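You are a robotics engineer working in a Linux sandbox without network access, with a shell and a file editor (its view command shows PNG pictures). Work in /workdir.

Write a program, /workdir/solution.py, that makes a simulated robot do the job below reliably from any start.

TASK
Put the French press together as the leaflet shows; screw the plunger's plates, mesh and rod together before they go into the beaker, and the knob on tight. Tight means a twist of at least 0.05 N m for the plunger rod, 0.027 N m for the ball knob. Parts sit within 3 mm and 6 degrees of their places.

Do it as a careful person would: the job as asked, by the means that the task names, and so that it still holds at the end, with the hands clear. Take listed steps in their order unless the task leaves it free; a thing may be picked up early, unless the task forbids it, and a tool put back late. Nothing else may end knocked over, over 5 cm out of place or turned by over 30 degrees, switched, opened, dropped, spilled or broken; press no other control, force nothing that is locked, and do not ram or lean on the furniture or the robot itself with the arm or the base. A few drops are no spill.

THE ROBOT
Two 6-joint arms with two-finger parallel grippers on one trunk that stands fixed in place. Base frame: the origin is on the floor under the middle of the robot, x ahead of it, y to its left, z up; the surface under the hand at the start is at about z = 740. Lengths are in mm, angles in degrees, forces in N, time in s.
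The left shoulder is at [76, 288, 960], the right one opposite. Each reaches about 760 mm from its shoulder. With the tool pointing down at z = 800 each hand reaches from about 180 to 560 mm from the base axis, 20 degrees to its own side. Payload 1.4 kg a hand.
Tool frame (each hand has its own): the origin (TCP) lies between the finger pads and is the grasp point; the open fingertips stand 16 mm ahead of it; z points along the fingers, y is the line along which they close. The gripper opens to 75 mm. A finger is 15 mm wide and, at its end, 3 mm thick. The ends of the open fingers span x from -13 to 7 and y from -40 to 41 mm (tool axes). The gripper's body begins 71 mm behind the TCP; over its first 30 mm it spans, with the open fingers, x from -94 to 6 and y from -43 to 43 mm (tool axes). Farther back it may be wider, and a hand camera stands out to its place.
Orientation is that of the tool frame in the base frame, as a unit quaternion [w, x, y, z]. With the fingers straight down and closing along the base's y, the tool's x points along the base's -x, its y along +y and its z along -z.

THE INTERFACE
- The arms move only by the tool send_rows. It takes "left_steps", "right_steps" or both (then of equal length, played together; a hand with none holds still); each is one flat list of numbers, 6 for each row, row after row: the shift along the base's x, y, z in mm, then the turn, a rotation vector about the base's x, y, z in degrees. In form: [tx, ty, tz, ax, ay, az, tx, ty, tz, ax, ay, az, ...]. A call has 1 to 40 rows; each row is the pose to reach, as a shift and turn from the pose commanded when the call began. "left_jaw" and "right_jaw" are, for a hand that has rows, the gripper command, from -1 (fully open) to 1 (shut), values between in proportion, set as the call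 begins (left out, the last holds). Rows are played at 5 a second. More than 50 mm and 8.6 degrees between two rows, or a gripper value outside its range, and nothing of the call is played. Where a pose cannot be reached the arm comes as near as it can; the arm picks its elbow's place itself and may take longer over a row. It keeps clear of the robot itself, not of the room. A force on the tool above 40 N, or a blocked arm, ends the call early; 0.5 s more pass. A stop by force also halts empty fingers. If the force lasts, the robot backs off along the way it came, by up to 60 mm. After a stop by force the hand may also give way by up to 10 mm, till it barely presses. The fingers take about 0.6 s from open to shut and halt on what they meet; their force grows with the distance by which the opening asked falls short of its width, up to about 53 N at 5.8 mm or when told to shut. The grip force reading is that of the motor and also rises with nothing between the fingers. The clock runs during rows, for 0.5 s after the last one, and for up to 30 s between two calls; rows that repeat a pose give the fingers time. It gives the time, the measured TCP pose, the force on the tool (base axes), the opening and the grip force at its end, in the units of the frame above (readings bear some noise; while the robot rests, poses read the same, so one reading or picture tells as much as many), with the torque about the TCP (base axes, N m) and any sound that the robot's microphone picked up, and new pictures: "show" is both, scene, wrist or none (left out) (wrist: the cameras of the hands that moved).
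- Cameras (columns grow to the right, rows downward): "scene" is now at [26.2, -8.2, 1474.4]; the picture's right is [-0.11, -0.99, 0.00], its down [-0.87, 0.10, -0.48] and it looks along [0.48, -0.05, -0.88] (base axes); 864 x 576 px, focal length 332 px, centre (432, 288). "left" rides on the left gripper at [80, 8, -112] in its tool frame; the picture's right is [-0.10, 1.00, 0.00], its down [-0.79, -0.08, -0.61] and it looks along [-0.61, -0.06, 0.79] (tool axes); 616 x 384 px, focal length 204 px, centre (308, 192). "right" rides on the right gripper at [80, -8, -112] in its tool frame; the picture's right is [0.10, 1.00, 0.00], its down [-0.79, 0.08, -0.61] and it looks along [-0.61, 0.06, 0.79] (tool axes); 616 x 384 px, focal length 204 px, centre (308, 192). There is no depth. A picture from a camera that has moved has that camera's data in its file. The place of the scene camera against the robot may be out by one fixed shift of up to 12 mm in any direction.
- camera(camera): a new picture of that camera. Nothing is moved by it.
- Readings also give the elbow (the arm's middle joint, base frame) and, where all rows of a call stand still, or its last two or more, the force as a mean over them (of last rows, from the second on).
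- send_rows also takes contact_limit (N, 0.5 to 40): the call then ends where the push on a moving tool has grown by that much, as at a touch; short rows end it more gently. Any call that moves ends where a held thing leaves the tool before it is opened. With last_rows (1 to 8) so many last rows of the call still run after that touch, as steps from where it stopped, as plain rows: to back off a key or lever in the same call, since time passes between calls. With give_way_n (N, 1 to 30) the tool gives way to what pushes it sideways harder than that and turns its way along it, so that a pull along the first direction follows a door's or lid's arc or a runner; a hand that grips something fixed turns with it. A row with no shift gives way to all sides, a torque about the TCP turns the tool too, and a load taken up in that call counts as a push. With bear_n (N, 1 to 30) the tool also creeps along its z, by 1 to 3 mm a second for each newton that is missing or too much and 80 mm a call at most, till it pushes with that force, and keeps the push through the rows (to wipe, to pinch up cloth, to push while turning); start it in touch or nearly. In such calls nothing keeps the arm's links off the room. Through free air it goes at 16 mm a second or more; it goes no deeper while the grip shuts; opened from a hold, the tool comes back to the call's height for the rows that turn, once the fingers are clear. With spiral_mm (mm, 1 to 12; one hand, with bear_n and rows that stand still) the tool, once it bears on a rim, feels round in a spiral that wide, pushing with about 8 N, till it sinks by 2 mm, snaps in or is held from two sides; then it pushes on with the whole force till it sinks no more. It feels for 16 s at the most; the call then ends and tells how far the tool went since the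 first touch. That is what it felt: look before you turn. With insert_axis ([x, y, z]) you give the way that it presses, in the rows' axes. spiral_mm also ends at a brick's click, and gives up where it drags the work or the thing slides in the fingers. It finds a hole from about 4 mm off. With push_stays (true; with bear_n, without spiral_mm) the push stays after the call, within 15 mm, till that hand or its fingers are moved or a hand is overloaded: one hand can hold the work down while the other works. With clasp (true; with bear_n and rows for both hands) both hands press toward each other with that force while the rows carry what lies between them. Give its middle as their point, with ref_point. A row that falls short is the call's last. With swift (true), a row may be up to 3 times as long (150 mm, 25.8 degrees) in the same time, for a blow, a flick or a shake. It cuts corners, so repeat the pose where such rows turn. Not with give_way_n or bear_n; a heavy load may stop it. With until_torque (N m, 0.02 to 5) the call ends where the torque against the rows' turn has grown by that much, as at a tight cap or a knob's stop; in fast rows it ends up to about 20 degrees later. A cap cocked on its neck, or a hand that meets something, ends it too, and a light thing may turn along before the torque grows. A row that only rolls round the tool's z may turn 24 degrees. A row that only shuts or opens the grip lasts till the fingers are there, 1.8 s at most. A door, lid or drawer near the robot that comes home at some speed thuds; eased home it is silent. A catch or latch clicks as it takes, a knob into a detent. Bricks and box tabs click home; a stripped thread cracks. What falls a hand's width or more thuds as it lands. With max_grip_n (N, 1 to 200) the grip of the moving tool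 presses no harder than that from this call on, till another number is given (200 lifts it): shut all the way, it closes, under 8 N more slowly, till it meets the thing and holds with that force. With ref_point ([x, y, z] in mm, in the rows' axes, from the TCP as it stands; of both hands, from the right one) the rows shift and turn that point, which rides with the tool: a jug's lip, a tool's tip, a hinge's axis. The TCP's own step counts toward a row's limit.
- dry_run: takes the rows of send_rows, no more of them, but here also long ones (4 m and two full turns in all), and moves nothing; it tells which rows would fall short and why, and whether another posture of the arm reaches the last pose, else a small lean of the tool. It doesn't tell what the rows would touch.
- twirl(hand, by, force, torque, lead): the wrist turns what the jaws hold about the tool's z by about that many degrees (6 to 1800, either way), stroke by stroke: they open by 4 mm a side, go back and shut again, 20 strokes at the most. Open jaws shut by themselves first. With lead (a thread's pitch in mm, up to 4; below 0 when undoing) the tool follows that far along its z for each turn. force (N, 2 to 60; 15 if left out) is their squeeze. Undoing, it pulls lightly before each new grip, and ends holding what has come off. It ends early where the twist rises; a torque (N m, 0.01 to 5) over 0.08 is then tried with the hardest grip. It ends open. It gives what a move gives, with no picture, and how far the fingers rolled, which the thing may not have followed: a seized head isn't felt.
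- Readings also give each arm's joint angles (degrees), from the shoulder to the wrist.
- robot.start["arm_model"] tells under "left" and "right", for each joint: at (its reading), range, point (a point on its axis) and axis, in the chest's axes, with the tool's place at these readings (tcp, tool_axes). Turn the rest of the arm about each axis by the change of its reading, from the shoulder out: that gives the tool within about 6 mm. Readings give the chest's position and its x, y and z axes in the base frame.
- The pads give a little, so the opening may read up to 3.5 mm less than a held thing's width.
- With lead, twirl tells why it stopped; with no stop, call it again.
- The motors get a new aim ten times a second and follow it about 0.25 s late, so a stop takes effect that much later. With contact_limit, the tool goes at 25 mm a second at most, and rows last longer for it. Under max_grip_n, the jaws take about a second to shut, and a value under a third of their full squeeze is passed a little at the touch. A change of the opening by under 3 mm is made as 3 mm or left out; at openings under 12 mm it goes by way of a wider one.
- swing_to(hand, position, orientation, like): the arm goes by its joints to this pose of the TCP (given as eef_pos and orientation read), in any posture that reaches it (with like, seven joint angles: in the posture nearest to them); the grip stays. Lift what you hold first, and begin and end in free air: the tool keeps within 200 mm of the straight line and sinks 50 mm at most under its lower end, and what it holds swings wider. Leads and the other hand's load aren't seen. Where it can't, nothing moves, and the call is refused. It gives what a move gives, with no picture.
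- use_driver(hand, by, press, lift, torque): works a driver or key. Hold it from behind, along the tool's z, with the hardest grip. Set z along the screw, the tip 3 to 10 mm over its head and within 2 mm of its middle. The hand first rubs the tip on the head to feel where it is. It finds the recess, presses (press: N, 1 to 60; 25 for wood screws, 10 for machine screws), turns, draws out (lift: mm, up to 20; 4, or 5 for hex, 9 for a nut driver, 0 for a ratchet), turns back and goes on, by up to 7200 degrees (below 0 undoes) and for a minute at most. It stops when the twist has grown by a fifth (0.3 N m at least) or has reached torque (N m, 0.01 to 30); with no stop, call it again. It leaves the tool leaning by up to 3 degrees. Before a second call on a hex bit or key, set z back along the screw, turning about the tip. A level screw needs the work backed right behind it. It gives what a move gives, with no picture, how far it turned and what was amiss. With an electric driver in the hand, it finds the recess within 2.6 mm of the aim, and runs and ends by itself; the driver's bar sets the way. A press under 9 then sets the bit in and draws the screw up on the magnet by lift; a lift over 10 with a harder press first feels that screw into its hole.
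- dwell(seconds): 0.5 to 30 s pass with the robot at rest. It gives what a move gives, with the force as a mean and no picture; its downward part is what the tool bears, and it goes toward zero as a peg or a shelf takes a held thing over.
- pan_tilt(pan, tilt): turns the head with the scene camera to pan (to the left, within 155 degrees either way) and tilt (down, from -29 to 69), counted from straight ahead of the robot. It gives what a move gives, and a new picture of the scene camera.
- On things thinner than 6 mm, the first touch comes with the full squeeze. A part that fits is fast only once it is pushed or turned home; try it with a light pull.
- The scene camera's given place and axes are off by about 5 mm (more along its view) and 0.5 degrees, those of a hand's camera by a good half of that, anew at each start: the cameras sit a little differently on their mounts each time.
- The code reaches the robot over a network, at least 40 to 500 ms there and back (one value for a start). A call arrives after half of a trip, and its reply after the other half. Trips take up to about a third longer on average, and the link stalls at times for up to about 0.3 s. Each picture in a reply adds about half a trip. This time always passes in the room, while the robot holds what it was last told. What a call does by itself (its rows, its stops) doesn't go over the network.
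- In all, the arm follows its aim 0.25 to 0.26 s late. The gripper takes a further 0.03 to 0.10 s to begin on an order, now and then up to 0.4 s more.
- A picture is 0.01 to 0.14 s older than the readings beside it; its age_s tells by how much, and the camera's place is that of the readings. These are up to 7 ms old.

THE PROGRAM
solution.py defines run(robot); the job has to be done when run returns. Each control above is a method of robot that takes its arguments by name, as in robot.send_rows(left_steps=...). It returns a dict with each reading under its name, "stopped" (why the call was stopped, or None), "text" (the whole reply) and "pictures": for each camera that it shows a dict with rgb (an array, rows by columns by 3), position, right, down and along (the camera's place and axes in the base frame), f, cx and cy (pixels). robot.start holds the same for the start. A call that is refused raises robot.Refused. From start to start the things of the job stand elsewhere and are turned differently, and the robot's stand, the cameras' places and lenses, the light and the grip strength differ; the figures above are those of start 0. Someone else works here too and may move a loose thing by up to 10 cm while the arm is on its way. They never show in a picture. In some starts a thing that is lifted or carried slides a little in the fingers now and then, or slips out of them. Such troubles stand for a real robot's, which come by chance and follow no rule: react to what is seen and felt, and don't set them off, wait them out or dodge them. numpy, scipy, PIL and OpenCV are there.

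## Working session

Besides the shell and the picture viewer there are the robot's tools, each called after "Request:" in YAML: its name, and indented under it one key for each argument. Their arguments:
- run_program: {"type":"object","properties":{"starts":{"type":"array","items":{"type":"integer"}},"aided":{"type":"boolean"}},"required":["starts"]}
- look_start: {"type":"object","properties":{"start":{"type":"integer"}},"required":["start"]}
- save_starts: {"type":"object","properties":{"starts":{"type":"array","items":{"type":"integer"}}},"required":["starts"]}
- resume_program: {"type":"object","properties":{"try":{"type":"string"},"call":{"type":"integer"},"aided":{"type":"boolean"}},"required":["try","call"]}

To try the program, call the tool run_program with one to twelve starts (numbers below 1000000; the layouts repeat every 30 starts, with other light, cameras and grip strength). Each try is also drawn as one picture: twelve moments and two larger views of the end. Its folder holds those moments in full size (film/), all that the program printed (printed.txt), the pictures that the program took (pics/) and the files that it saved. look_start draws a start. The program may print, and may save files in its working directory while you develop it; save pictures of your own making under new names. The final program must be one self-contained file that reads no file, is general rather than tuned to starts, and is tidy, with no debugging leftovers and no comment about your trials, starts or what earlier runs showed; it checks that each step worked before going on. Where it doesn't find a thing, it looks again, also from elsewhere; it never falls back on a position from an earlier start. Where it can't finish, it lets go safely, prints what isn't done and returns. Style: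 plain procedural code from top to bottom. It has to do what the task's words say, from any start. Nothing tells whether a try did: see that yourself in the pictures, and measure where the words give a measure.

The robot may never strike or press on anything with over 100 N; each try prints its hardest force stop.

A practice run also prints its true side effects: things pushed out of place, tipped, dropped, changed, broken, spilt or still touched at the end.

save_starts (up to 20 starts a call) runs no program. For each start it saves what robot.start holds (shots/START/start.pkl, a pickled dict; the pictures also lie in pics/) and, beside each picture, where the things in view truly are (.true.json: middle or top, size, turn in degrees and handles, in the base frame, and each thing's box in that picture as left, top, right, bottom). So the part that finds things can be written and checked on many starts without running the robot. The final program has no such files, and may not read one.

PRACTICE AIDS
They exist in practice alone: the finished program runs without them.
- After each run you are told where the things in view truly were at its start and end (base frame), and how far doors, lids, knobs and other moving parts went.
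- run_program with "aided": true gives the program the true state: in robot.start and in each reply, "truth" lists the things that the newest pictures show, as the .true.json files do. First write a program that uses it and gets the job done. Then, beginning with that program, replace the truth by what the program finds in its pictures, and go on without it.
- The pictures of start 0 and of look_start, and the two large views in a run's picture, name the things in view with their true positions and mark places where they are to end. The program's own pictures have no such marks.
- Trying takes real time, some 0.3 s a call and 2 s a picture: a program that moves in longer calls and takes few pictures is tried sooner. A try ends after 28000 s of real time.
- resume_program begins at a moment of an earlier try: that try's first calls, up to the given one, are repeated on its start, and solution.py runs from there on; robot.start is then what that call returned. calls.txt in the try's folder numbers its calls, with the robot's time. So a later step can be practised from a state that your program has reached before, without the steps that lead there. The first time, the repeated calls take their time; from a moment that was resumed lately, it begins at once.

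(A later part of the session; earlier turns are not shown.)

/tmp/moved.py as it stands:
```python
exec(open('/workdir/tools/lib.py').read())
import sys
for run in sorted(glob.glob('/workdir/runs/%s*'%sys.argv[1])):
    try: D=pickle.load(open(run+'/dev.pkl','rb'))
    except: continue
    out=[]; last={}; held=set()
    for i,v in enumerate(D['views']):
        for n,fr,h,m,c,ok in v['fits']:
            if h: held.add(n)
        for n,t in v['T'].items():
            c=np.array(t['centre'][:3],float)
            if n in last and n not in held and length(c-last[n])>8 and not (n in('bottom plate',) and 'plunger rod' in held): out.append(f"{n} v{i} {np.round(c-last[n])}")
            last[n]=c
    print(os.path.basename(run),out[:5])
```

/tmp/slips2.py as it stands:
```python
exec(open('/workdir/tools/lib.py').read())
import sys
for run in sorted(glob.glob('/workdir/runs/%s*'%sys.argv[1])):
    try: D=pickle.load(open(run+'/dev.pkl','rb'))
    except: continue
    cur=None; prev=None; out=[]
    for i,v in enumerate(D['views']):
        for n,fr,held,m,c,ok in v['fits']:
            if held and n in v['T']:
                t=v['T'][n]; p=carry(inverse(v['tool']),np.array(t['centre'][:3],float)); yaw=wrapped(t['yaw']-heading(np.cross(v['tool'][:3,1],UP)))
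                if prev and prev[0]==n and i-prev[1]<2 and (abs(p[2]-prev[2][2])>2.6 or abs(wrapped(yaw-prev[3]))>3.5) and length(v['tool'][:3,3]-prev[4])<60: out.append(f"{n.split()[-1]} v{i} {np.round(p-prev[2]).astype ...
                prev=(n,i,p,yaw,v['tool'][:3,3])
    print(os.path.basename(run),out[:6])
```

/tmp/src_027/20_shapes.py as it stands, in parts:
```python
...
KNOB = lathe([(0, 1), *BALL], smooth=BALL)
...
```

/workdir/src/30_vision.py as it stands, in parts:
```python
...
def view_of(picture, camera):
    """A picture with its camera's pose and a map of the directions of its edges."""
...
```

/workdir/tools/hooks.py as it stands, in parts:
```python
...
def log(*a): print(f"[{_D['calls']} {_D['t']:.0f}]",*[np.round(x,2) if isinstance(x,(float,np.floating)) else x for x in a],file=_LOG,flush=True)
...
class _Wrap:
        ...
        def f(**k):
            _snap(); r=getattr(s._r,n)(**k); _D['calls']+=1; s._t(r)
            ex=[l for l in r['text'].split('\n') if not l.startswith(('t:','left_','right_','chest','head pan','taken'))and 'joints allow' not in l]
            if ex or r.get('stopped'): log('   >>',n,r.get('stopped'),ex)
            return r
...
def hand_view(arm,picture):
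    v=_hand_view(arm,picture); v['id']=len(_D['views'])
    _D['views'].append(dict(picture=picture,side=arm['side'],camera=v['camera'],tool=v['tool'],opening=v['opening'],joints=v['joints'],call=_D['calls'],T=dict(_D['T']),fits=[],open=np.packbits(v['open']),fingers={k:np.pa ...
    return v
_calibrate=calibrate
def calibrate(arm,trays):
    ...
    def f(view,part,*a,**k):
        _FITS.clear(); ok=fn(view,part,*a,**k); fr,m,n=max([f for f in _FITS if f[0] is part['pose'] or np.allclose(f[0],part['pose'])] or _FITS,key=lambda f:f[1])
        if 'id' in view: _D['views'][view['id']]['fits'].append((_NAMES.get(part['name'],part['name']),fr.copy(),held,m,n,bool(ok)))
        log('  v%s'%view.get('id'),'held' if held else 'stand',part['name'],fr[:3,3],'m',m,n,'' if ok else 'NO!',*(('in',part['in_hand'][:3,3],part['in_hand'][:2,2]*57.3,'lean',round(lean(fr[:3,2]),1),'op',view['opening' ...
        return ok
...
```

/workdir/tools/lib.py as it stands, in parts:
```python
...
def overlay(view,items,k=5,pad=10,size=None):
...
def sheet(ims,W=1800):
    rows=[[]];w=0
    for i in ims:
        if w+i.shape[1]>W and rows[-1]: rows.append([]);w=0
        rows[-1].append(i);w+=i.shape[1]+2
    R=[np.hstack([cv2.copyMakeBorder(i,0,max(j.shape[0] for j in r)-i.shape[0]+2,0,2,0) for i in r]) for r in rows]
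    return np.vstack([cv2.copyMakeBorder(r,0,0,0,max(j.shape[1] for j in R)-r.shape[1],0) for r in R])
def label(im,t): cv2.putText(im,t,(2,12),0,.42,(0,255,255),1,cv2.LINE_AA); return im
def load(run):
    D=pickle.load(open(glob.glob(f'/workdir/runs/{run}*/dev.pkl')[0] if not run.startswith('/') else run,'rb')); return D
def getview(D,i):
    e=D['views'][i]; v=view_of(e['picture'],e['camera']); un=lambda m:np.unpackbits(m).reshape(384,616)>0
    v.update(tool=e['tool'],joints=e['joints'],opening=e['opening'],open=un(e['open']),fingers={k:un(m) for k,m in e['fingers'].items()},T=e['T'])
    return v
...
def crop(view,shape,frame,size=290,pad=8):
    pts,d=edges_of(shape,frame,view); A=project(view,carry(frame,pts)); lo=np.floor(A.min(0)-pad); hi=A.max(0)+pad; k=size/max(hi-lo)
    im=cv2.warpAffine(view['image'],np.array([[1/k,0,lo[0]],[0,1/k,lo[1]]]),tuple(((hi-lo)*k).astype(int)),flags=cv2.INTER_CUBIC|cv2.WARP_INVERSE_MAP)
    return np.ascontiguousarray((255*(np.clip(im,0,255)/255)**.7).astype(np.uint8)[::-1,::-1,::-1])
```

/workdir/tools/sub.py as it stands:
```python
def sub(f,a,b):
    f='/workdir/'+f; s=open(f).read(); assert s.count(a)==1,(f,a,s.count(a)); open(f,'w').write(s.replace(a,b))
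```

Request:
run_program:
  starts: [33,34,35,39,42,46,48,52,57,58,31,32]
  aided: true

```text
start 33: the program ran to its end; ended at 1308 s after 630 calls; force stops 0; side effects: none; picture: runs/028_start33/film.png
truly, at the start (base frame, mm): copper frame middle [407.0, -32.0, 789.0], turned 70.0 degrees; glass beaker middle [486.0, -291.0, 806.0], turned -93.0 degrees; bottom plate middle [355.0, 290.0, 759.0], turned -90.0 degrees; mesh disc middle [445.0, 290.0, 757.0], turned -90.0 degrees; spring plate middle [445.0, 200.0, 759.0], turned -90.0 degrees; strainer collar middle [492.0, -195.0, 756.0], turned -93.0 degrees; copper lid middle [390.0, -286.0, 757.0], turned -93.0 degrees; plunger rod middle [355.0, 200.0, 821.0], turned -90.0 degrees; ball knob middle [396.0, -190.0, 757.0], turned -93.0 degrees; teal tray middle [441.0, -241.0, 747.0], turned -93.0 degrees; blue tray middle [400.0, 245.0, 752.0], turned -90.0 degrees
truly, at the end (base frame, mm): copper frame middle [304.0, -1.0, 789.0], turned 81.0 degrees; glass beaker middle [300.0, -22.0, 812.0], turned -50.0 degrees; bottom plate middle [300.0, -23.0, 769.0], turned -114.0 degrees; mesh disc middle [300.0, -23.0, 765.0], turned -129.0 degrees; spring plate middle [299.0, -23.0, 769.0], turned -72.0 degrees; strainer collar middle [299.0, -22.0, 871.0], turned -56.0 degrees; copper lid middle [299.0, -22.0, 890.0], turned -31.0 degrees; plunger rod middle [300.0, -23.0, 849.0], turned -121.0 degrees; ball knob middle [300.0, -23.0, 930.0], turned -131.0 degrees; red napkin middle [361.0, -576.0, 756.0], its own corners [[326.0, -549.0, 741.0], [373.0, -497.0, 752.0], [459.0, -545.0, 766.0], [299.0, -672.0, 741.0]], 32% lying open; blue tray middle [400.0, 245.0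, 752.0], turned -90.0 degrees; teal tray middle [441.0, -241.0, 747.0], turned -93.0 degrees
The French press is together.

start 34: the program ran to its end; ended at 1727 s after 715 calls; force stops 0; side effects: none; picture: runs/028_start34/film.png
truly, at the start (base frame, mm): copper frame middle [570.0, 16.0, 789.0], turned -14.0 degrees; glass beaker middle [576.0, -262.0, 806.0], turned -98.0 degrees; bottom plate middle [432.0, 341.0, 759.0], turned -90.0 degrees; mesh disc middle [522.0, 342.0, 757.0], turned -90.0 degrees; spring plate middle [522.0, 252.0, 759.0], turned -90.0 degrees; strainer collar middle [590.0, -167.0, 756.0], turned -98.0 degrees; copper lid middle [481.0, -248.0, 757.0], turned -98.0 degrees; plunger rod middle [432.0, 251.0, 821.0], turned -90.0 degrees; ball knob middle [495.0, -153.0, 757.0], turned -98.0 degrees; red napkin middle [461.0, -526.0, 756.0], its own corners [[426.0, -499.0, 741.0], [473.0, -447.0, 752.0], [559.0, -495.0, 766.0], [399.0, -622.0, 741.0]], 32% lying open; blue tray middle [477.0, 296.0, 752.0], turned -90.0 degrees
truly, at the end (base frame, mm): copper frame middle [364.0, -25.0, 789.0], turned -19.0 degrees; glass beaker middle [344.0, -18.0, 812.0], turned -62.0 degrees; mesh disc middle [343.0, -20.0, 765.0], turned -113.0 degrees; spring plate middle [343.0, -20.0, 769.0], turned -72.0 degrees; strainer collar middle [343.0, -19.0, 871.0], turned -58.0 degrees; copper lid middle [342.0, -19.0, 890.0], turned -24.0 degrees; plunger rod middle [343.0, -20.0, 849.0], turned -121.0 degrees; ball knob middle [343.0, -20.0, 930.0], turned -171.0 degrees; red napkin middle [461.0, -526.0, 756.0], its own corners [[426.0, -499.0, 741.0], [473.0, -447.0, 752.0], [559.0, -495.0, 766.0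], [399.0, -622.0, 741.0]], 32% lying open; blue tray middle [476.0, 297.0, 752.0], turned -90.0 degrees; teal tray middle [536.0, -207.0, 747.0], turned -98.0 degrees
The French press is together.

start 35: the program ran to its end; ended at 1392 s after 610 calls; force stops 0; side effects: none; picture: runs/028_start35/film.png
truly, at the start (base frame, mm): copper frame middle [497.0, -15.0, 789.0], turned 102.0 degrees; glass beaker middle [469.0, -375.0, 806.0], turned -126.0 degrees; bottom plate middle [405.0, 240.0, 759.0], turned -90.0 degrees; mesh disc middle [495.0, 240.0, 757.0], turned -90.0 degrees; spring plate middle [495.0, 150.0, 759.0], turned -90.0 degrees; strainer collar middle [525.0, -297.0, 756.0], turned -126.0 degrees; copper lid middle [391.0, -319.0, 757.0], turned -126.0 degrees; plunger rod middle [405.0, 150.0, 821.0], turned -90.0 degrees; ball knob middle [447.0, -241.0, 757.0], turned -126.0 degrees; teal tray middle [458.0, -308.0, 747.0], turned -126.0 degrees; blue tray middle [450.0, 195.0, 752.0], turned -90.0 degrees
truly, at the end (base frame, mm): copper frame middle [284.0, -13.0, 789.0], turned 125.0 degrees; glass beaker middle [296.0, -30.0, 812.0], turned -72.0 degrees; mesh disc middle [295.0, -32.0, 765.0], turned -100.0 degrees; spring plate middle [295.0, -31.0, 769.0], turned -44.0 degrees; strainer collar middle [295.0, -31.0, 871.0], turned -83.0 degrees; copper lid middle [296.0, -31.0, 890.0], turned -76.0 degrees; plunger rod middle [296.0, -31.0, 849.0], turned -106.0 degrees; ball knob middle [296.0, -31.0, 930.0], turned -178.0 degrees; red napkin middle [411.0, -626.0, 756.0], its own corners [[376.0, -599.0, 741.0], [423.0, -547.0, 752.0], [509.0, -595.0, 766.0], [349.0, -722.0, 741.0]], 32%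 lying open; teal tray middle [458.0, -308.0, 747.0], turned -126.0 degrees; blue tray middle [448.0, 195.0, 752.0], turned -90.0 degrees
The French press is together.

start 39: the program did not end by itself; ended at 1326 s after 602 calls; force stops 0; side effects: none; picture: runs/028_start39/film.png
truly, at the start (base frame, mm): copper frame middle [513.0, -117.0, 789.0], turned -140.0 degrees; glass beaker middle [435.0, -425.0, 806.0], turned -121.0 degrees; bottom plate middle [412.0, 187.0, 759.0], turned -87.0 degrees; mesh disc middle [502.0, 191.0, 757.0], turned -87.0 degrees; spring plate middle [506.0, 101.0, 759.0], turned -87.0 degrees; strainer collar middle [484.0, -342.0, 756.0], turned -121.0 degrees; copper lid middle [353.0, -375.0, 757.0], turned -121.0 degrees; plunger rod middle [416.0, 97.0, 821.0], turned -87.0 degrees; ball knob middle [402.0, -293.0, 757.0], turned -121.0 degrees; teal tray middle [418.0, -359.0, 747.0], turned -121.0 degrees; blue tray middle [459.0, 144.0, 752.0], turned -87.0 degrees
truly, at the end (base frame, mm): copper frame middle [290.0, -40.0, 789.0], turned -115.0 degrees; glass beaker middle [299.0, -20.0, 812.0], turned -53.0 degrees; mesh disc middle [299.0, -20.0, 765.0], turned 43.0 degrees; spring plate middle [300.0, -21.0, 769.0], turned 38.0 degrees; strainer collar middle [300.0, -21.0, 871.0], turned -65.0 degrees; copper lid middle [301.0, -20.0, 890.0], turned -57.0 degrees; plunger rod middle [300.0, -20.0, 849.0], turned -20.0 degrees; ball knob middle [402.0, -293.0, 757.0], turned -121.0 degrees; teal tray middle [418.0, -359.0, 747.0], turned -121.0 degrees; red napkin middle [411.0, -676.0, 756.0], its own corners [[376.0, -649.0, 741.0], [423.0, -597.0, 752.0], [509.0, -645.0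, 766.0], [349.0, -772.0, 741.0]], 32% lying open; blue tray middle [459.0, 144.0, 752.0], turned -88.0 degrees
the knob can't be gripped
the knob can't be gripped
the knob can't be gripped
the knob can't be gripped
Not done: the knob on the rod; screwing the knob tight

start 42: the program ran to its end; ended at 1402 s after 704 calls; force stops 0; side effects: none; picture: runs/028_start42/film.png
truly, at the start (base frame, mm): copper frame middle [477.0, -176.0, 789.0], turned -55.0 degrees; glass beaker middle [442.0, -436.0, 806.0], turned -89.0 degrees; bottom plate middle [405.0, 140.0, 759.0], turned -90.0 degrees; mesh disc middle [495.0, 140.0, 757.0], turned -90.0 degrees; spring plate middle [495.0, 50.0, 759.0], turned -90.0 degrees; strainer collar middle [440.0, -340.0, 756.0], turned -89.0 degrees; copper lid middle [346.0, -438.0, 757.0], turned -89.0 degrees; plunger rod middle [405.0, 50.0, 821.0], turned -90.0 degrees; ball knob middle [344.0, -342.0, 757.0], turned -89.0 degrees; teal tray middle [393.0, -389.0, 747.0], turned -89.0 degrees; blue tray middle [450.0, 95.0, 752.0], turned -90.0 degrees
truly, at the end (base frame, mm): copper frame middle [317.0, -42.0, 789.0], turned -30.0 degrees; glass beaker middle [298.0, -32.0, 812.0], turned -26.0 degrees; mesh disc middle [298.0, -33.0, 765.0], turned 18.0 degrees; spring plate middle [299.0, -33.0, 769.0], turned 14.0 degrees; strainer collar middle [299.0, -33.0, 871.0], turned -40.0 degrees; copper lid middle [299.0, -33.0, 890.0], turned -22.0 degrees; plunger rod middle [298.0, -33.0, 849.0], turned -47.0 degrees; ball knob middle [298.0, -33.0, 930.0], turned -132.0 degrees; teal tray middle [393.0, -389.0, 747.0], turned -89.0 degrees; red napkin middle [411.0, -726.0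, 756.0], its own corners [[376.0, -699.0, 741.0], [423.0, -647.0, 752.0], [509.0, -695.0, 766.0], [349.0, -822.0, 741.0]], 32% lying open
The French press is together.

start 46: the program ran to its end; ended at 1470 s after 618 calls; force stops 0; side effects: none; picture: runs/028_start46/film.png
truly, at the start (base frame, mm): copper frame middle [568.0, 74.0, 789.0], turned 113.0 degrees; glass beaker middle [569.0, -238.0, 806.0], turned -92.0 degrees; bottom plate middle [475.0, 342.0, 759.0], turned -92.0 degrees; mesh disc middle [565.0, 339.0, 757.0], turned -92.0 degrees; spring plate middle [562.0, 249.0, 759.0], turned -92.0 degrees; strainer collar middle [572.0, -142.0, 756.0], turned -92.0 degrees; copper lid middle [473.0, -235.0, 757.0], turned -92.0 degrees; plunger rod middle [472.0, 252.0, 821.0], turned -92.0 degrees; ball knob middle [476.0, -139.0, 757.0], turned -92.0 degrees; red napkin middle [461.0, -526.0, 756.0], its own corners [[426.0, -499.0, 741.0], [473.0, -447.0, 752.0], [559.0, -494.0, 766.0], [399.0, -621.0, 741.0]], 32% lying open; teal tray middle [522.0, -189.0, 747.0], turned -92.0 degrees; blue tray middle [518.0, 295.0, 752.0], turned -92.0 degrees
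truly, at the end (base frame, mm): copper frame middle [335.0, 5.0, 789.0], turned 99.0 degrees; glass beaker middle [338.0, -16.0, 812.0], turned -59.0 degrees; bottom plate middle [337.0, -17.0, 769.0], turned -102.0 degrees; mesh disc middle [337.0, -17.0, 765.0], turned -25.0 degrees; spring plate middle [338.0, -17.0, 769.0], turned -27.0 degrees; strainer collar middle [337.0, -16.0, 871.0], turned -67.0 degrees; copper lid middle [337.0, -17.0, 890.0], turned -60.0 degrees; plunger rod middle [337.0, -17.0, 849.0], turned -108.0 degrees; ball knob middle [337.0, -17.0, 930.0], turned -164.0 degrees; red napkin middle [461.0, -526.0, 756.0], its own corners [[426.0, -499.0, 741.0], [473.0, -447.0, 752.0], [559.0, -494.0, 766.0], [399.0, -621.0, 741.0]], 32% lying open; blue tray middle [515.0, 295.0, 752.0], turned -92.0 degrees; teal tray middle [522.0, -189.0, 747.0], turned -92.0 degrees
The French press is together.

start 48: the program ran to its end; ended at 1430 s after 630 calls; force stops 0; side effects: none; picture: runs/028_start48/film.png
truly, at the start (base frame, mm): copper frame middle [521.0, -35.0, 789.0], turned -149.0 degrees; glass beaker middle [491.0, -360.0, 806.0], turned -97.0 degrees; bottom plate middle [405.0, 240.0, 759.0], turned -90.0 degrees; mesh disc middle [495.0, 240.0, 757.0], turned -90.0 degrees; spring plate middle [495.0, 150.0, 759.0], turned -90.0 degrees; strainer collar middle [502.0, -265.0, 756.0], turned -97.0 degrees; copper lid middle [395.0, -349.0, 757.0], turned -97.0 degrees; plunger rod middle [405.0, 150.0, 821.0], turned -90.0 degrees; ball knob middle [406.0, -253.0, 757.0], turned -97.0 degrees; teal tray middle [448.0, -307.0, 747.0], turned -97.0 degrees; blue tray middle [450.0, 195.0, 752.0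], turned -90.0 degrees
truly, at the end (base frame, mm): copper frame middle [286.0, -45.0, 789.0], turned -120.0 degrees; glass beaker middle [296.0, -26.0, 812.0], turned -41.0 degrees; mesh disc middle [295.0, -27.0, 765.0], turned -36.0 degrees; spring plate middle [296.0, -27.0, 769.0], turned -30.0 degrees; strainer collar middle [295.0, -27.0, 871.0], turned -38.0 degrees; copper lid middle [295.0, -28.0, 890.0], turned 10.0 degrees; plunger rod middle [295.0, -28.0, 849.0], turned -91.0 degrees; ball knob middle [295.0, -28.0, 930.0], turned -146.0 degrees; red napkin middle [411.0, -626.0, 756.0], its own corners [[376.0, -599.0, 741.0], [423.0, -547.0, 752.0], [509.0, -594.0, 766.0], [349.0, -721.0, 741.0]], 32% lying open; teal tray middle [448.0, -307.0, 747.0], turned -97.0 degrees; blue tray middle [450.0, 196.0, 752.0], turned -90.0 degrees
the mesh has slipped out of the fingers
the mesh is not to be seen
The French press is together.

start 52: the program ran to its end; ended at 1269 s after 609 calls; force stops 0; side effects: none; picture: runs/028_start52/film.png
truly, at the start (base frame, mm): copper frame middle [384.0, -141.0, 789.0], turned 159.0 degrees; glass beaker middle [426.0, -401.0, 806.0], turned -83.0 degrees; bottom plate middle [355.0, 190.0, 759.0], turned -90.0 degrees; mesh disc middle [445.0, 190.0, 757.0], turned -90.0 degrees; spring plate middle [445.0, 100.0, 759.0], turned -90.0 degrees; strainer collar middle [414.0, -305.0, 756.0], turned -83.0 degrees; copper lid middle [330.0, -412.0, 757.0], turned -83.0 degrees; plunger rod middle [355.0, 100.0, 821.0], turned -90.0 degrees; ball knob middle [319.0, -317.0, 757.0], turned -83.0 degrees; teal tray middle [372.0, -359.0, 747.0], turned -83.0 degrees; blue tray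 middle [400.0, 145.0, 752.0], turned -90.0 degrees; red napkin middle [361.0, -676.0, 756.0], its own corners [[326.0, -649.0, 741.0], [373.0, -597.0, 752.0], [459.0, -645.0, 766.0], [299.0, -772.0, 741.0]], 32% lying open
truly, at the end (base frame, mm): copper frame middle [286.0, -24.0, 789.0], turned -173.0 degrees; glass beaker middle [306.0, -21.0, 812.0], turned -23.0 degrees; mesh disc middle [306.0, -23.0, 765.0], turned -48.0 degrees; spring plate middle [306.0, -23.0, 769.0], turned -67.0 degrees; strainer collar middle [306.0, -22.0, 871.0], turned -38.0 degrees; copper lid middle [306.0, -22.0, 890.0], turned -16.0 degrees; plunger rod middle [306.0, -23.0, 849.0], turned -114.0 degrees; ball knob middle [306.0, -23.0, 930.0], turned -128.0 degrees; teal tray middle [372.0, -359.0, 747.0], turned -83.0 degrees; red napkin middle [361.0, -676.0, 756.0], its own corners [[326.0, -649.0, 741.0], [373.0, -597.0, 752.0], [459.0, -645.0, 766.0], [299.0, -772.0, 741.0]], 32% lying open; blue tray middle [399.0, 146.0, 752.0], turned -90.0 degrees
The French press is together.

start 57: the program ran to its end; ended at 1324 s after 612 calls; force stops 0; side effects: none; picture: runs/028_start57/film.png
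truly, at the start (base frame, mm): copper frame middle [531.0, 45.0, 789.0], turned 81.0 degrees; glass beaker middle [426.0, -315.0, 806.0], turned -114.0 degrees; bottom plate middle [405.0, 290.0, 759.0], turned -90.0 degrees; mesh disc middle [495.0, 290.0, 757.0], turned -90.0 degrees; spring plate middle [495.0, 200.0, 759.0], turned -90.0 degrees; strainer collar middle [465.0, -227.0, 756.0], turned -114.0 degrees; copper lid middle [338.0, -276.0, 757.0], turned -114.0 degrees; plunger rod middle [405.0, 200.0, 821.0], turned -90.0 degrees; ball knob middle [377.0, -188.0, 757.0], turned -114.0 degrees; red napkin middle [411.0, -576.0, 756.0], its own corners [[376.0, -549.0, 741.0], [423.0, -497.0, 752.0], [509.0, -545.0, 766.0], [349.0, -672.0, 741.0]], 32% lying open; teal tray middle [401.0, -252.0, 747.0], turned -114.0 degrees; blue tray middle [450.0, 245.0, 752.0], turned -90.0 degrees
truly, at the end (base frame, mm): copper frame middle [306.0, 10.0, 789.0], turned 67.0 degrees; glass beaker middle [297.0, -9.0, 812.0], turned -65.0 degrees; mesh disc middle [296.0, -10.0, 765.0], turned -127.0 degrees; spring plate middle [297.0, -11.0, 769.0], turned -73.0 degrees; strainer collar middle [297.0, -10.0, 871.0], turned -77.0 degrees; copper lid middle [296.0, -10.0, 890.0], turned -64.0 degrees; plunger rod middle [297.0, -10.0, 849.0], turned -119.0 degrees; ball knob middle [297.0, -10.0, 930.0], turned -179.0 degrees; red napkin middle [411.0, -576.0, 756.0], its own corners [[376.0, -549.0, 741.0], [423.0, -497.0, 752.0], [509.0, -545.0, 766.0], [349.0, -672.0, 741.0]], 32% lying open; teal tray middle [401.0, -252.0, 747.0], turned -114.0 degrees; blue tray middle [450.0, 245.0, 752.0], turned -90.0 degrees
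The French press is together.

start 58: the program ran to its end; ended at 1374 s after 632 calls; force stops 0; side effects: none; picture: runs/028_start58/film.png
truly, at the start (base frame, mm): copper frame middle [578.0, -28.0, 789.0], turned -58.0 degrees; glass beaker middle [589.0, -285.0, 806.0], turned -86.0 degrees; bottom plate middle [473.0, 290.0, 759.0], turned -90.0 degrees; mesh disc middle [563.0, 290.0, 757.0], turned -90.0 degrees; spring plate middle [563.0, 200.0, 759.0], turned -90.0 degrees; strainer collar middle [583.0, -189.0, 756.0], turned -86.0 degrees; copper lid middle [493.0, -291.0, 757.0], turned -86.0 degrees; plunger rod middle [473.0, 200.0, 821.0], turned -90.0 degrees; ball knob middle [487.0, -195.0, 757.0], turned -86.0 degrees; red napkin middle [511.0, -576.0, 756.0], its own corners [[476.0, -549.0, 741.0], [523.0, -497.0, 752.0], [609.0, -545.0, 766.0], [449.0, -672.0, 741.0]], 32% lying open; teal tray middle [538.0, -240.0, 747.0], turned -86.0 degrees; blue tray middle [518.0, 245.0, 752.0], turned -90.0 degrees
truly, at the end (base frame, mm): copper frame middle [395.0, -48.0, 789.0], turned -58.0 degrees; glass beaker middle [384.0, -31.0, 812.0], turned -49.0 degrees; mesh disc middle [384.0, -32.0, 765.0], turned -50.0 degrees; spring plate middle [383.0, -31.0, 769.0], turned -56.0 degrees; strainer collar middle [384.0, -32.0, 871.0], turned -66.0 degrees; copper lid middle [383.0, -31.0, 890.0], turned -52.0 degrees; plunger rod middle [383.0, -32.0, 849.0], turned -119.0 degrees; ball knob middle [383.0, -32.0, 930.0], turned -162.0 degrees; red napkin middle [511.0, -576.0, 756.0], its own corners [[476.0, -549.0, 741.0], [523.0, -497.0, 752.0], [609.0, -545.0, 766.0], [449.0, -672.0, 741.0]], 32%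 lying open; blue tray middle [516.0, 245.0, 752.0], turned -90.0 degrees; teal tray middle [538.0, -240.0, 747.0], turned -86.0 degrees
The French press is together.

start 31: the program ran to its end; ended at 1355 s after 689 calls; force stops 0; side effects: none; picture: runs/028_start31/film.png
truly, at the start (base frame, mm): copper frame middle [441.0, -111.0, 789.0], turned -139.0 degrees; glass beaker middle [427.0, -406.0, 806.0], turned -99.0 degrees; bottom plate middle [355.0, 190.0, 759.0], turned -90.0 degrees; mesh disc middle [445.0, 190.0, 757.0], turned -90.0 degrees; spring plate middle [445.0, 100.0, 759.0], turned -90.0 degrees; strainer collar middle [443.0, -311.0, 756.0], turned -99.0 degrees; copper lid middle [333.0, -391.0, 757.0], turned -99.0 degrees; plunger rod middle [355.0, 100.0, 821.0], turned -90.0 degrees; ball knob middle [348.0, -296.0, 757.0], turned -99.0 degrees; teal tray middle [388.0, -351.0, 747.0], turned -99.0 degrees; blue tray middle [400.0, 145.0, 752.0], turned -90.0 degrees; leaflet middle [688.0, -106.0, 873.0], turned -104.0 degrees
truly, at the end (base frame, mm): copper frame middle [293.0, -40.0, 789.0], turned -120.0 degrees; glass beaker middle [303.0, -22.0, 812.0], turned -40.0 degrees; mesh disc middle [303.0, -23.0, 765.0], turned -53.0 degrees; spring plate middle [303.0, -23.0, 769.0], turned -81.0 degrees; strainer collar middle [303.0, -23.0, 871.0], turned -53.0 degrees; copper lid middle [302.0, -23.0, 890.0], turned -36.0 degrees; plunger rod middle [303.0, -24.0, 849.0], turned -142.0 degrees; ball knob middle [303.0, -24.0, 930.0], turned -147.0 degrees; teal tray middle [388.0, -351.0, 747.0], turned -99.0 degrees; red napkin middle [361.0, -676.0, 756.0], its own corners [[326.0,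 -649.0, 741.0], [373.0, -597.0, 752.0], [459.0, -645.0, 766.0], [299.0, -772.0, 741.0]], 32% lying open; blue tray middle [400.0, 145.0, 752.0], turned -90.0 degrees
The French press is together.

start 32: the program ran to its end; ended at 1387 s after 681 calls; force stops 0; side effects: none; picture: runs/028_start32/film.png
truly, at the start (base frame, mm): copper frame middle [546.0, -38.0, 789.0], turned 54.0 degrees; glass beaker middle [494.0, -337.0, 806.0], turned -83.0 degrees; bottom plate middle [455.0, 240.0, 759.0], turned -90.0 degrees; mesh disc middle [545.0, 240.0, 757.0], turned -90.0 degrees; spring plate middle [545.0, 150.0, 759.0], turned -90.0 degrees; strainer collar middle [483.0, -242.0, 756.0], turned -83.0 degrees; copper lid middle [399.0, -349.0, 757.0], turned -83.0 degrees; plunger rod middle [455.0, 150.0, 821.0], turned -90.0 degrees; ball knob middle [388.0, -254.0, 757.0], turned -83.0 degrees; red napkin middle [461.0, -626.0, 756.0], its own corners [[426.0, -599.0, 741.0], [473.0, -547.0, 752.0], [559.0, -595.0, 766.0], [399.0, -722.0, 741.0]], 32% lying open; teal tray middle [441.0, -296.0, 747.0], turned -83.0 degrees; blue tray middle [500.0, 195.0, 752.0], turned -90.0 degrees
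truly, at the end (base frame, mm): copper frame middle [336.0, -6.0, 789.0], turned 79.0 degrees; glass beaker middle [331.0, -27.0, 812.0], turned -39.0 degrees; mesh disc middle [331.0, -28.0, 765.0], turned -110.0 degrees; spring plate middle [331.0, -29.0, 769.0], turned -41.0 degrees; strainer collar middle [331.0, -28.0, 871.0], turned -47.0 degrees; copper lid middle [331.0, -29.0, 890.0], turned -15.0 degrees; plunger rod middle [331.0, -29.0, 849.0], turned -117.0 degrees; ball knob middle [331.0, -29.0, 930.0], turned -143.0 degrees; red napkin middle [461.0, -626.0, 756.0], its own corners [[426.0, -599.0, 741.0], [473.0, -547.0, 752.0], [559.0, -595.0, 766.0], [399.0, -722.0, 741.0]], 32% lying open; teal tray middle [441.0, -296.0, 747.0], turned -83.0 degrees; blue tray middle [500.0, 196.0, 752.0], turned -90.0 degrees
The French press is together.
```

```bash
cd /workdir; cat > tools/T <<'E'
#!/bin/bash
# tools/T RUN : pecks and tightening per start
for r in /workdir/runs/$1_*; do echo -n "$(basename $r | cut -c10-): "; awk '/ take /{p=substr($4,1,3); n=0} /feel_down/{n++} /thread_on/{if(n>1+(p=="kno"||(p=="rod"&&!rod)))printf "%s:%d ",p,n; if(p=="rod")rod=1; n=0} /!!!/{printf "!%s ",$4} /SLIDE/{printf "S-%s ",substr($5,1,3)} /crack/{printf "CRACK "} /thud/{printf "THUD "} /grip_at rod/{pre=$8} /the torque grew/{s=$0; sub(/.*stopped in row /,"",s); sub(/ .*/,"",s); row="r" s} / tighten rod/{if(!a++)printf "| R %s",pre; printf ">%s%s%s",$9,($7=="True"?"":"F"),row; row=""} /SCREW_ROD/{printf " "} /grip_at knob/{pre=$9} / tighten knob/{if(!b++)printf "| K %s",pre; printf ">%s%s%s",$10,($6=="True"?"":"F"),row; row=""}' $r/log.txt; echo; done
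E
chmod +x tools/T; tools/T 028; python3 /tmp/slips2.py 028 | grep -v "\[\]" | cut -c1-250;  python3 /tmp/moved.py 028 | grep -v "\[\]$" | cut -c1-250; tail -3 runs/028_start39/log.txt | cut -c1-200; ls -la runs/028_start39 | head -12
```

```text
31: mes:7 | R 11>-3>-7>-9 | K 12>-5r13>-6r5>-5r4
32: S-fra S-bea S-mes spr:4 | R 12>-2r15>-6r4>-8r4 | K -7>-26r14>-25r4>-26r4
33: | R 15>-3r15>-5r4>-6r4 | K 8>-10r14>-10r4>-10r4
34: | R 7>-2r7>-4r5>-6r8 kno:5 | K -33>-50r12>-51r4>-50r4
35: | R 9>-2r11>-7r9>-8r4 | K -58>-72r12>-72r4>-72r4
39: | R 16>0r15>-4r7>-8r5 !set_knob !set_knob !set_knob !set_knob 
42: S-fra mes:2 | R -1>-4r5>-8r9>-10r9 rod:3 | K -69>-86F>-85r4>-85r4
46: | R 5>0r5>-3r4>-6r4 | K -37>-56r15>-56r4>-56r4
48: !stack_mesh !recover | R 6>-1r14>-4r4>-5r4 | K -41>-55r13>-56r4>-55r4
52: | R 5>-8>-9r8>-10r8 | K 7>-14F>-14r4>-14r3
57: | R 11>1r9>-5r6>-8r5 | K -42>-60r14>-60r4>-60r3
58: mes:2 | R 6>-1r8>-7r6>-9r8 | K -23>-43F>-43r5>-43r4
028_start58 ['beaker v35 [1 1 1] y4 t2']
028_start31 ['copper lid v136 [86. -9.  0.]']
028_start32 ['copper frame v22 [-13. -52.   0.]']
028_start33 ['ball knob v126 [ 71. -44.   0.]']
028_start57 ['copper lid v114 [ 53. -16.   1.]', 'copper lid v115 [28. -8. -1.]']
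[599 1320] !!! set_knob Mishap("the knob can't be gripped") 
[602 1326] RECOVER  
[602 1326] real 1767.09 cpu 151.61
total 81328
drwxr-xr-x  4 agent agent     4096 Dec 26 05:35 .
drwxr-xr-x 64 agent agent     4096 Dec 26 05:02 ..
-rw-r--r--  1 agent agent    13133 Jan  1  1970 calls.txt
-rw-r--r--  1 agent agent 81848725 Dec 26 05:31 dev.pkl
drwxr-xr-x  2 agent agent     4096 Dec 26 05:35 film
-rw-r--r--  1 agent agent  1269582 Jan  1  1970 film.png
-rw-r--r--  1 agent agent    28528 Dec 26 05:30 log.txt
drwxr-xr-x  2 agent agent    16384 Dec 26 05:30 pics
-rw-r--r--  1 agent agent      159 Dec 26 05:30 printed.txt
-rw-r--r--  1 agent agent    76425 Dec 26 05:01 solution.py
```

```bash
cd /workdir; W=150 tools/L 028_start48 | awk '/SEAT_BEAKER/{f=1} /STACK_MESH/{f=0} f' | head -34; echo;  W=150 tools/L 028_start39 | awk '/SEAT_LID/{f=1} f' | head -12
```

```text
[112 269] SEAT_BEAKER 
[113 274] best_stance pitch 0 twist 30
[114 278] v38 stand mesh [495. 240. 756.] m 0.96 72 y 0 dz 0.8 | 495 240 756 t0 y-90
[115 280] v39 stand mesh [495. 241.1 756.] m 0.88 89 y 0 dz 0.3 | 495 240 756 t0 y-90
[121 286] v40 stand mesh [495.5 241. 756.] m 0.76 101 y 0 dz 1.4 | 495 240 756 t0 y-90
[122 290] v41 held mesh [496.2 242. 756.] m 0.85 77 in [-2.5 -0.2 11.2] [0.1 -0.1] lean 0.1 op 48.3 | 496 241 756 t0 y-86
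[124 293] v42 held mesh [494.5 241.6 791.8] m 0.84 76 in [-2.5 -0.2 11.5] [0.3 -0.1] lean 0.3 op 48.3 | 494 241 792 t1 y-86
[124 293] take mesh 
[124 293] best_stance pitch 0 twist 30
[125 295] v43 held mesh [431.5 249.3 800.] m 0.74 77 in [-2.5 -0.2 11.2] [0.3 -0.1] lean 0.4 op 48.3 | 431 248 800 t1 y-88
[125 295] v43 stand bottom plate [404.4 241.1 744.] m 0.9 159 y 90 dz 0.1 | 405 240 744 t0 y-90
[127 298] !!! stack_mesh Mishap('the mesh has slipped out of the fingers') 
[130 305] find mesh False [45,46] | 404 239 754 t0 y-71
[131 308] find mesh False [45,46,47] | 404 239 754 t0 y-71
[132 310] find mesh False [45,46,47,48] | 404 239 754 t0 y-71
[133 313] find mesh False [45,46,47,48,49] | 404 239 754 t0 y-71
[134 318] find mesh False [45,46,47,48,49,50] | 404 239 754 t0 y-71
[134 318] !!! recover Mishap('the mesh is not to be seen') 
[134 318] best_stance pitch 0 twist 0
[135 324] v51 stand mesh [402.5 239.8 756.] m 0.96 73 y 0 dz -0.8 | 404 239 754 t0 y-71
[136 326] v52 stand mesh [402.1 238.2 756.] m 0.87 90 y 0 dz -0.6 | 404 239 754 t0 y-71
[139 329] v53 stand mesh [402. 238. 756.] m 0.87 101 y 0 dz -0.7 | 404 239 754 t0 y-71
[140 332] v54 held mesh [401.9 237.9 756.] m 0.85 83 in [-3. -0.1 7.8] [0. 0.1] lean 0 op 50.1 | 404 239 754 t0 y-71
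[142 336] v55 held mesh [399.4 238.4 792.6] m 0.9 81 in [-3. -0.1 8.4] [0.5 0.1] lean 0.1 op 50.1 | 401 239 791 t0 y-71
[142 336] take mesh 
[142 336] best_stance pitch 1 twist 30
[143 339] v56 held mesh [432.9 251.2 802.4] m 0.89 81 in [-3. -0.1 8.1] [0.4 0.2] lean 0.3 op 50.1 | 434 250 801 t0 y-42
[143 339] v56 stand bottom plate [402.1 239.4 744.] m 0.99 162 y 149 dz -0.2 | 403 239 744 t0 y-92
[145 342] v57 held mesh [401. 240.6 783.9] m 0.77 83 in [-3. -0.1 8.] [0.3 -0.] lean 0.7 op 50.1 | 402 242 782 t1 y-41
[145 342] v57 stand bottom plate [402.3 237.4 744.] m 0.81 76 y 148 dz 0 | 403 239 744 t0 y-92
[150 347] v58 held mesh [402.9 237.2 778.9] m 0.91 83 in [-3. -0.1 7.9] [0.2 -0.] lean 0.4 op 50.1 | 404 238 777 t0 y-41
[150 347] v58 stand bottom plate [402.1 238.1 744.] m 0.86 69 y 149 dz -0.1 | 403 239 744 t0 y-92
[155 352] v59 held mesh [402.2 238.6 778.7] m 0.92 83 in [-3. -0.1 7.9] [0.2 -0.] lean 0.5 op 50.1 | 404 238 777 t0 y-41
[155 352] v59 stand bottom plate [402.3 239.3 744.] m 0.79 70 y -153 dz -0.2 | 403 239 744 t0 y-92

[497 1059] SEAT_LID 
[497 1059] best_stance pitch 0 twist 0
[498 1064] v128 stand knob [403.3 -293.3 744.] m 0.49 47 y 0 dz -3.4 | 402 -293 744 t0 y-121
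[499 1066] v129 stand knob [402.2 -293.5 744.] m 0.46 56 NO! y 0 dz -3.6 | 402 -293 744 t0 y-121
[502 1074] find knob True [130,131] [402.1 -294.1 744.] | 402 -293 744 t0 y-121
[502 1074] best_stance pitch 0 twist 0
[503 1078] v132 stand knob [402.8 -292.7 744.] m 0.61 45 y 0 dz -3.9 | 402 -293 744 t0 y-121
[504 1080] v133 stand knob [402.6 -292.5 744.] m 0.4 55 NO! y 0 dz -4.4 | 402 -293 744 t0 y-121
[507 1088] find knob True [134,135] [402. -293.6 744.] | 402 -293 744 t0 y-121
[507 1088] best_stance pitch 0 twist 0
[508 1092] v136 stand knob [403.2 -292.9 744.] m 0.54 46 y 0 dz -3.6 | 402 -293 744 t0 y-121
[509 1094] v137 stand knob [403.1 -293.1 744.] m 0.53 55 y 0 dz -3.9 | 402 -293 744 t0 y-121
```

```bash
cd /workdir; grep -h -B1 -A2 SLIDE runs/028_start{32,42}/log.txt | sed 's/\.0\b//g; s/  */ /g; s/\[ /[/g; s/ \]/]/g' | grep -v "stand\|stance\|take\|^--" | cut -c1-150; cat > /tmp/k.py <<'E'
exec(open('/workdir/tools/lib.py').read())
ims=[]
for run,ids in [('028_start39',[128,129,132,133,138]),('028_start33',None),('028_start34',None),('028_start46',None)]:
    D=load(run)
    if ids is None: ids=[i for i,e in enumerate(D['views']) if any(f[0]=='ball knob' and not f[2] for f in e['fits'])][-3:][1:]
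    for i in ids:
        v=getview(D,i); f=[x for x in D['views'][i]['fits'] if x[0]=='ball knob']
        if f: ims+= [label(crop(v,KNOB,f[0][1],190),'%s %d %.2f'%(run[-2:],i,f[0][3])),overlay(v,[(KNOB,f[0][1])],size=190,pad=8)]
cv2.imwrite('/workdir/view/a.png',sheet(ims,1560))
E
python3 /tmp/k.py
```

```text
[69 200] v28 held frame [519.2 -107.8 740.] m 0.32 456 NO! in [11.3 31.9 90.] [-12.2 -0.3] lean 0.3 op 4.8 | 517 -108 740 t1 y57
[71 203] v29 SLIDE frame [11.3 31.9 90.] [15.3 33.4 89.6] [-14.7 -1.2]
[71 203] v29 held frame [506.8 -111.7 764.7] m 0.52 470 in [15.4 33.6 89.7] [-14.7 -1.3] lean 4.8 op 4.8 | 510 -111 761 t3 y57
[93 241] v37 SLIDE beaker [5.2 -0.4 119.2] [7.3 0.7 126.3] [-3.5 -0.3]
[93 241] v37 held beaker [358.8 0.4 855.2] m 0.48 320 in [7.3 0.8 126.2] [-3.6 -0.3] lean 5.1 op 58.8 | 356 -2 852 t4 y-34
[131 298] v46 SLIDE mesh [-2.6 -0.5 5.6] [-2.5 -0.5 6.8] [-5.7 -0.3]
[131 298] v46 held mesh [480.5 254.4 793.9] m 0.78 81 in [-2.5 -0.5 6.7] [-5.6 -0.3] lean 0.7 op 49.2 | 480 249 794 t1 y-91
[65 178] v25 held frame [467.5 -157.6 740.] m 0.34 519 in [-2.4 -33.2 92.3] [-3.2 0.5] lean 0.1 op 5 | 462 -159 739 t3 y-59
[67 181] v26 SLIDE frame [-2.4 -33.2 92.3] [-0.1 -35.3 92.4] [-4.7 1.8]
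[67 181] v26 held frame [462.2 -162.4 768.1] m 0.55 507 in [-0.4 -35.8 92.7] [-4.5 2.1] lean 3.2 op 5 | 459 -161 767 t4 y-59Traceback (most recent call last):
  File "/tmp/k.py", line 4, in <module>
    D=load(run)
  File "<string>", line 34, in load
EOFError: Ran out of input
```

View /workdir/view/a.png

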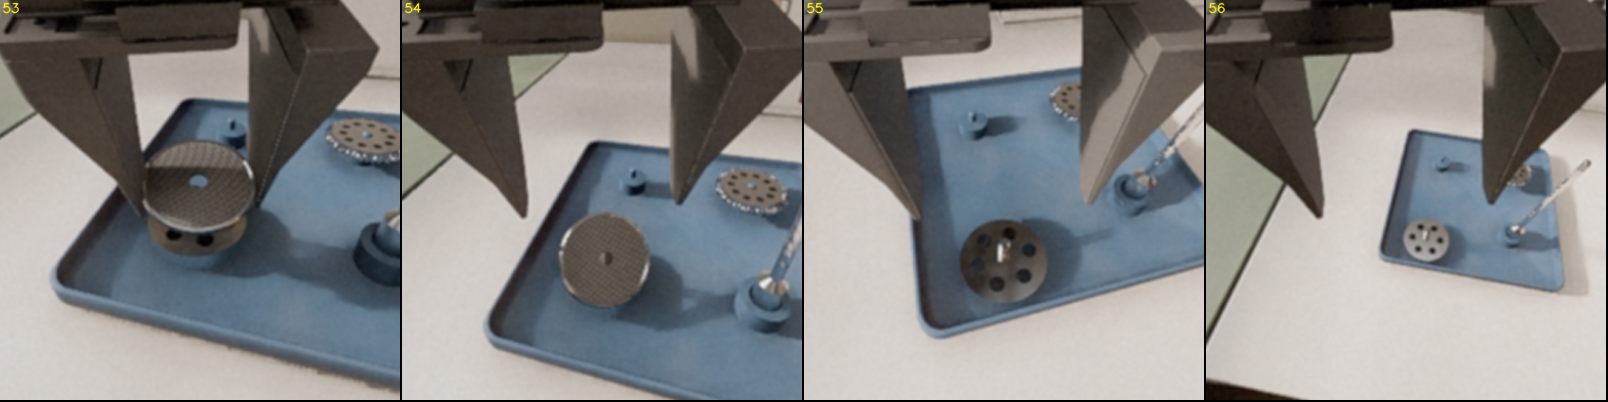

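```bash
cd /workdir; ls -l runs/028*/dev.pkl | awk '{print $5,$9}' | tr '\n' ' '; df -h /workdir | tail -1; du -sh runs; ls runs/028_start39/pics | sed -n '255,275p' | tr '\n' ' '; ls runs/028_start39/pics | wc -l
```

```text
154850428 runs/028_start31/dev.pkl 148769803 runs/028_start32/dev.pkl 140604363 runs/028_start33/dev.pkl 148749688 runs/028_start34/dev.pkl 133502394 runs/028_start35/dev.pkl 81848725 runs/028_start39/dev.pkl 153533548 runs/028_start42/dev.pkl 130681746 runs/028_start46/dev.pkl 138131917 runs/028_start48/dev.pkl 135978365 runs/028_start52/dev.pkl 135072784 runs/028_start57/dev.pkl 134376093 runs/028_start58/dev.pkl /dev/vda        252G  7.2G   74G   9% /
5.6G	runs
551_right.json 551_right.png 553_right.json 553_right.png 554_right.json 554_right.png 555_right.json 555_right.png 557_right.json 557_right.png 560_right.json 560_right.png 562_right.json 562_right.png 563_right.json 563_right.png 564_right.json 564_right.png 565_right.json 565_right.png 567_right.json 378
```

```bash
cd /workdir; cat > /tmp/e4.py <<'E'
exec(open('tools/sub.py').read())
sub('tools/hooks.py',"_D['views'].append(dict(picture=picture,","_D['views'].append(dict(picture={k:x for k,x in picture.items() if k!='rgb'},")
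sub('tools/hooks.py',"open=np.packbits(v['open']),fingers={k:np.packbits(m) for k,m in v['fingers'].items()}","open=_zl.compress(np.packbits(v['open'])),fingers={k:_zl.compress(np.packbits(m)) for k,m in v['fingers'].items()}")
sub('tools/lib.py',"""    D=pickle.load(open(glob.glob(f'/workdir/runs/{run}*/dev.pkl')[0] if not run.startswith('/') else run,'rb')); return D""","""    f=glob.glob(f'/workdir/runs/{run}*/dev.pkl')[0] if not run.startswith('/') else run; D=pickle.load(open(f,'rb')); D['dir']=os.path.dirname(f); return D""")
sub('tools/lib.py',"""    e=D['views'][i]; v=view_of(e['picture'],e['camera']); un=lambda m:np.unpackbits(m).reshape(384,616)>0""","""    import zlib
    e=D['views'][i]
    if 'rgb' not in e['picture']: e['picture']['rgb']=cv2.imread(f"{D['dir']}/pics/{e['call']:03d}_{e['side']}.png")[...,::-1].copy()
    v=view_of(e['picture'],e['camera']); un=lambda m:np.unpackbits(np.frombuffer(zlib.decompress(m),np.uint8) if isinstance(m,bytes) else m).reshape(384,616)>0""")
E
python3 /tmp/e4.py; cat > /tmp/k.py <<'E'
exec(open('/workdir/tools/lib.py').read())
ims=[]
D=load('028_start33'); e=D['views'][100]; print(np.abs(cv2.imread(f"{D['dir']}/pics/{e['call']:03d}_{e['side']}.png")[...,::-1].astype(int)-e['picture']['rgb']).max())
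for c in (498,499,503,504):
    im=cv2.imread(f'/workdir/runs/028_start39/pics/{c}_right.png')[::-1,::-1]; ims.append(label(cv2.resize((255*(im[130:250,250:370]/255)**.7).astype(np.uint8),(380,380),interpolation=cv2.INTER_CUBIC),str(c)))
for run,ids in [('028_start33',None),('028_start34',None),('028_start46',None),('028_start58',None)]:
    D=load(run)
    if ids is None: ids=[i for i,e in enumerate(D['views']) if any(f[0]=='ball knob' and not f[2] for f in e['fits'])][-3:][1:2]
    for i in ids:
        v=getview(D,i); f=[x for x in D['views'][i]['fits'] if x[0]=='ball knob']
        if f: ims+= [label(crop(v,KNOB,f[0][1],190),'%s %d %.2f'%(run[-2:],i,f[0][3])),overlay(v,[(KNOB,f[0][1])],size=190,pad=8)]
cv2.imwrite('/workdir/view/a.png',sheet(ims,1560))
E
python3 /tmp/k.py
```

```text
[ WARN:0@0.438] global loadsave.cpp:275 findDecoder imread_('/workdir/runs/028_start33/pics/348_left.png'): can't open/read file: check file path/integrity
Traceback (most recent call last):
  File "/tmp/k.py", line 3, in <module>
    D=load('028_start33'); e=D['views'][100]; print(np.abs(cv2.imread(f"{D['dir']}/pics/{e['call']:03d}_{e['side']}.png")[...,::-1].astype(int)-e['picture']['rgb']).max())
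                                                           ~~~~~~~~~~~~~~~~~~~~~~~~~~~~~~~~~~~~~~~~~~~~~~~~~~~~~~~~~~~~~~^^^^^^^^^^
TypeError: 'NoneType' object is not subscriptable
```

View /workdir/view/a.png

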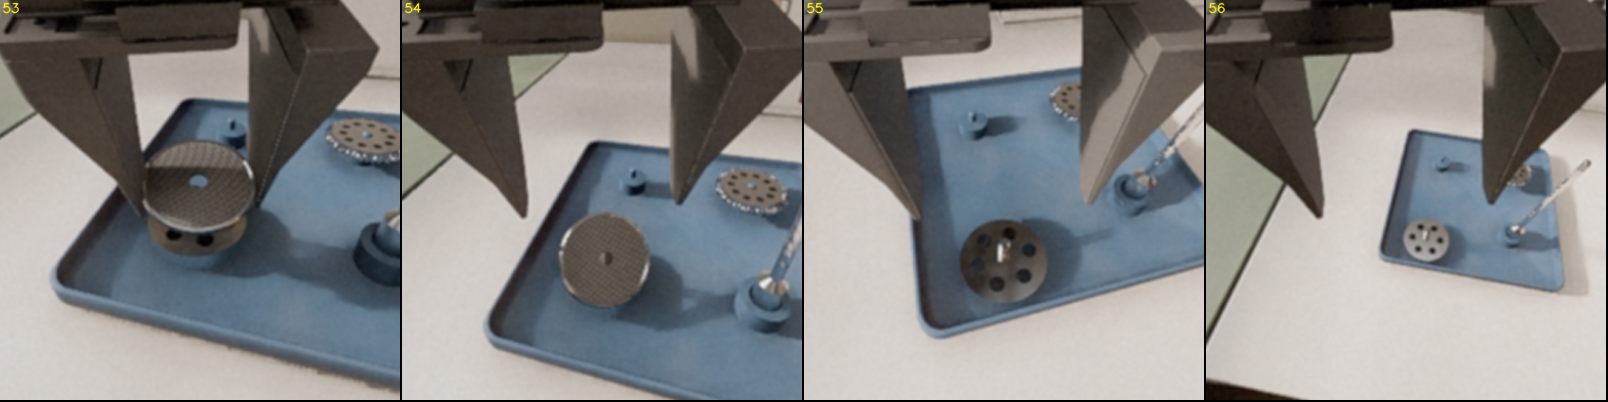

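```bash
cd /workdir; python3 - <<'E'
exec(open('/workdir/tools/lib.py').read())
D=load('028_start33'); names=sorted(f for f in os.listdir(D['dir']+'/pics') if f.endswith('png'))
print(names[:12],len(names),len(D['views'])); print([(e['call'],e['side'][0]) for e in D['views'][:8]]); print(names[95:108]); print([(e['call'],e['side'][0]) for e in D['views'][95:103]])
E
sed -n '1,8p' runs/028_start33/calls.txt
```

```text
['000_left.png', '000_right.png', '000_scene.png', '004_scene.png', '005_left.png', '006_left.png', '008_left.png', '009_left.png', '010_left.png', '014_right.png', '015_right.png', '017_right.png'] 156 162
[(4, 'l'), (4, 'l'), (5, 'l'), (5, 'l'), (6, 'l'), (6, 'l'), (7, 'l'), (7, 'l')]
['394_left.png', '425_left.png', '428_right.png', '429_right.png', '432_right.png', '433_right.png', '435_right.png', '436_right.png', '439_right.png', '444_right.png', '449_right.png', '464_right.png', '465_right.png']
[(335, 'l'), (336, 'l'), (338, 'l'), (342, 'l'), (346, 'l'), (348, 'l'), (353, 'l'), (383, 'l')]
1 2.9 s send_rows
2 5.8 s send_rows
3 6.9 s pan_tilt
4 9.8 s send_rows
5 12.5 s send_rows
6 15.3 s send_rows
7 17.5 s send_rows
8 20.6 s send_rows
```

```bash
cd /workdir; head -c 300 runs/028_start33/pics/005_left.json; cat > /tmp/e5.py <<'E'
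exec(open('tools/sub.py').read())
sub('tools/hooks.py',"picture={k:x for k,x in picture.items() if k!='rgb'},","picture={k:x for k,x in picture.items() if k!='rgb'},file='v%d.png'%v['id'],")
sub('tools/hooks.py',"    return v\n_calibrate","    cv2.imwrite('v%d.png'%v['id'],np.asarray(picture['rgb'])[...,::-1],[cv2.IMWRITE_PNG_COMPRESSION,1])\n    return v\n_calibrate")
sub('tools/lib.py',"""f"{D['dir']}/pics/{e['call']:03d}_{e['side']}.png\"""","""f"{D['dir']}/{e['file']}\"""")
E
python3 /tmp/e5.py; sed -i '3d' /tmp/k.py; sed -i 's/for c in (498,499,503,504):/for c in sorted(glob.glob("runs\/028_start39\/pics\/*right.png"))[-12:-8]:/; s/cv2.imread(f.\/workdir\/runs\/028_start39\/pics\/{c}_right.png.)/cv2.imread(c)/' /tmp/k.py; python3 /tmp/k.py && echo ok
```

```text
{"position": [196.7, 286.6, 1067.0], "right": [0.2566, 0.9665, -0.0034], "down": [0.7551, -0.1983, 0.6248], "along": [0.6033, -0.1629, -0.7807], "f": 203.6, "cx": 308.0, "cy": 192.0, "age_s": 0.11}ok
```

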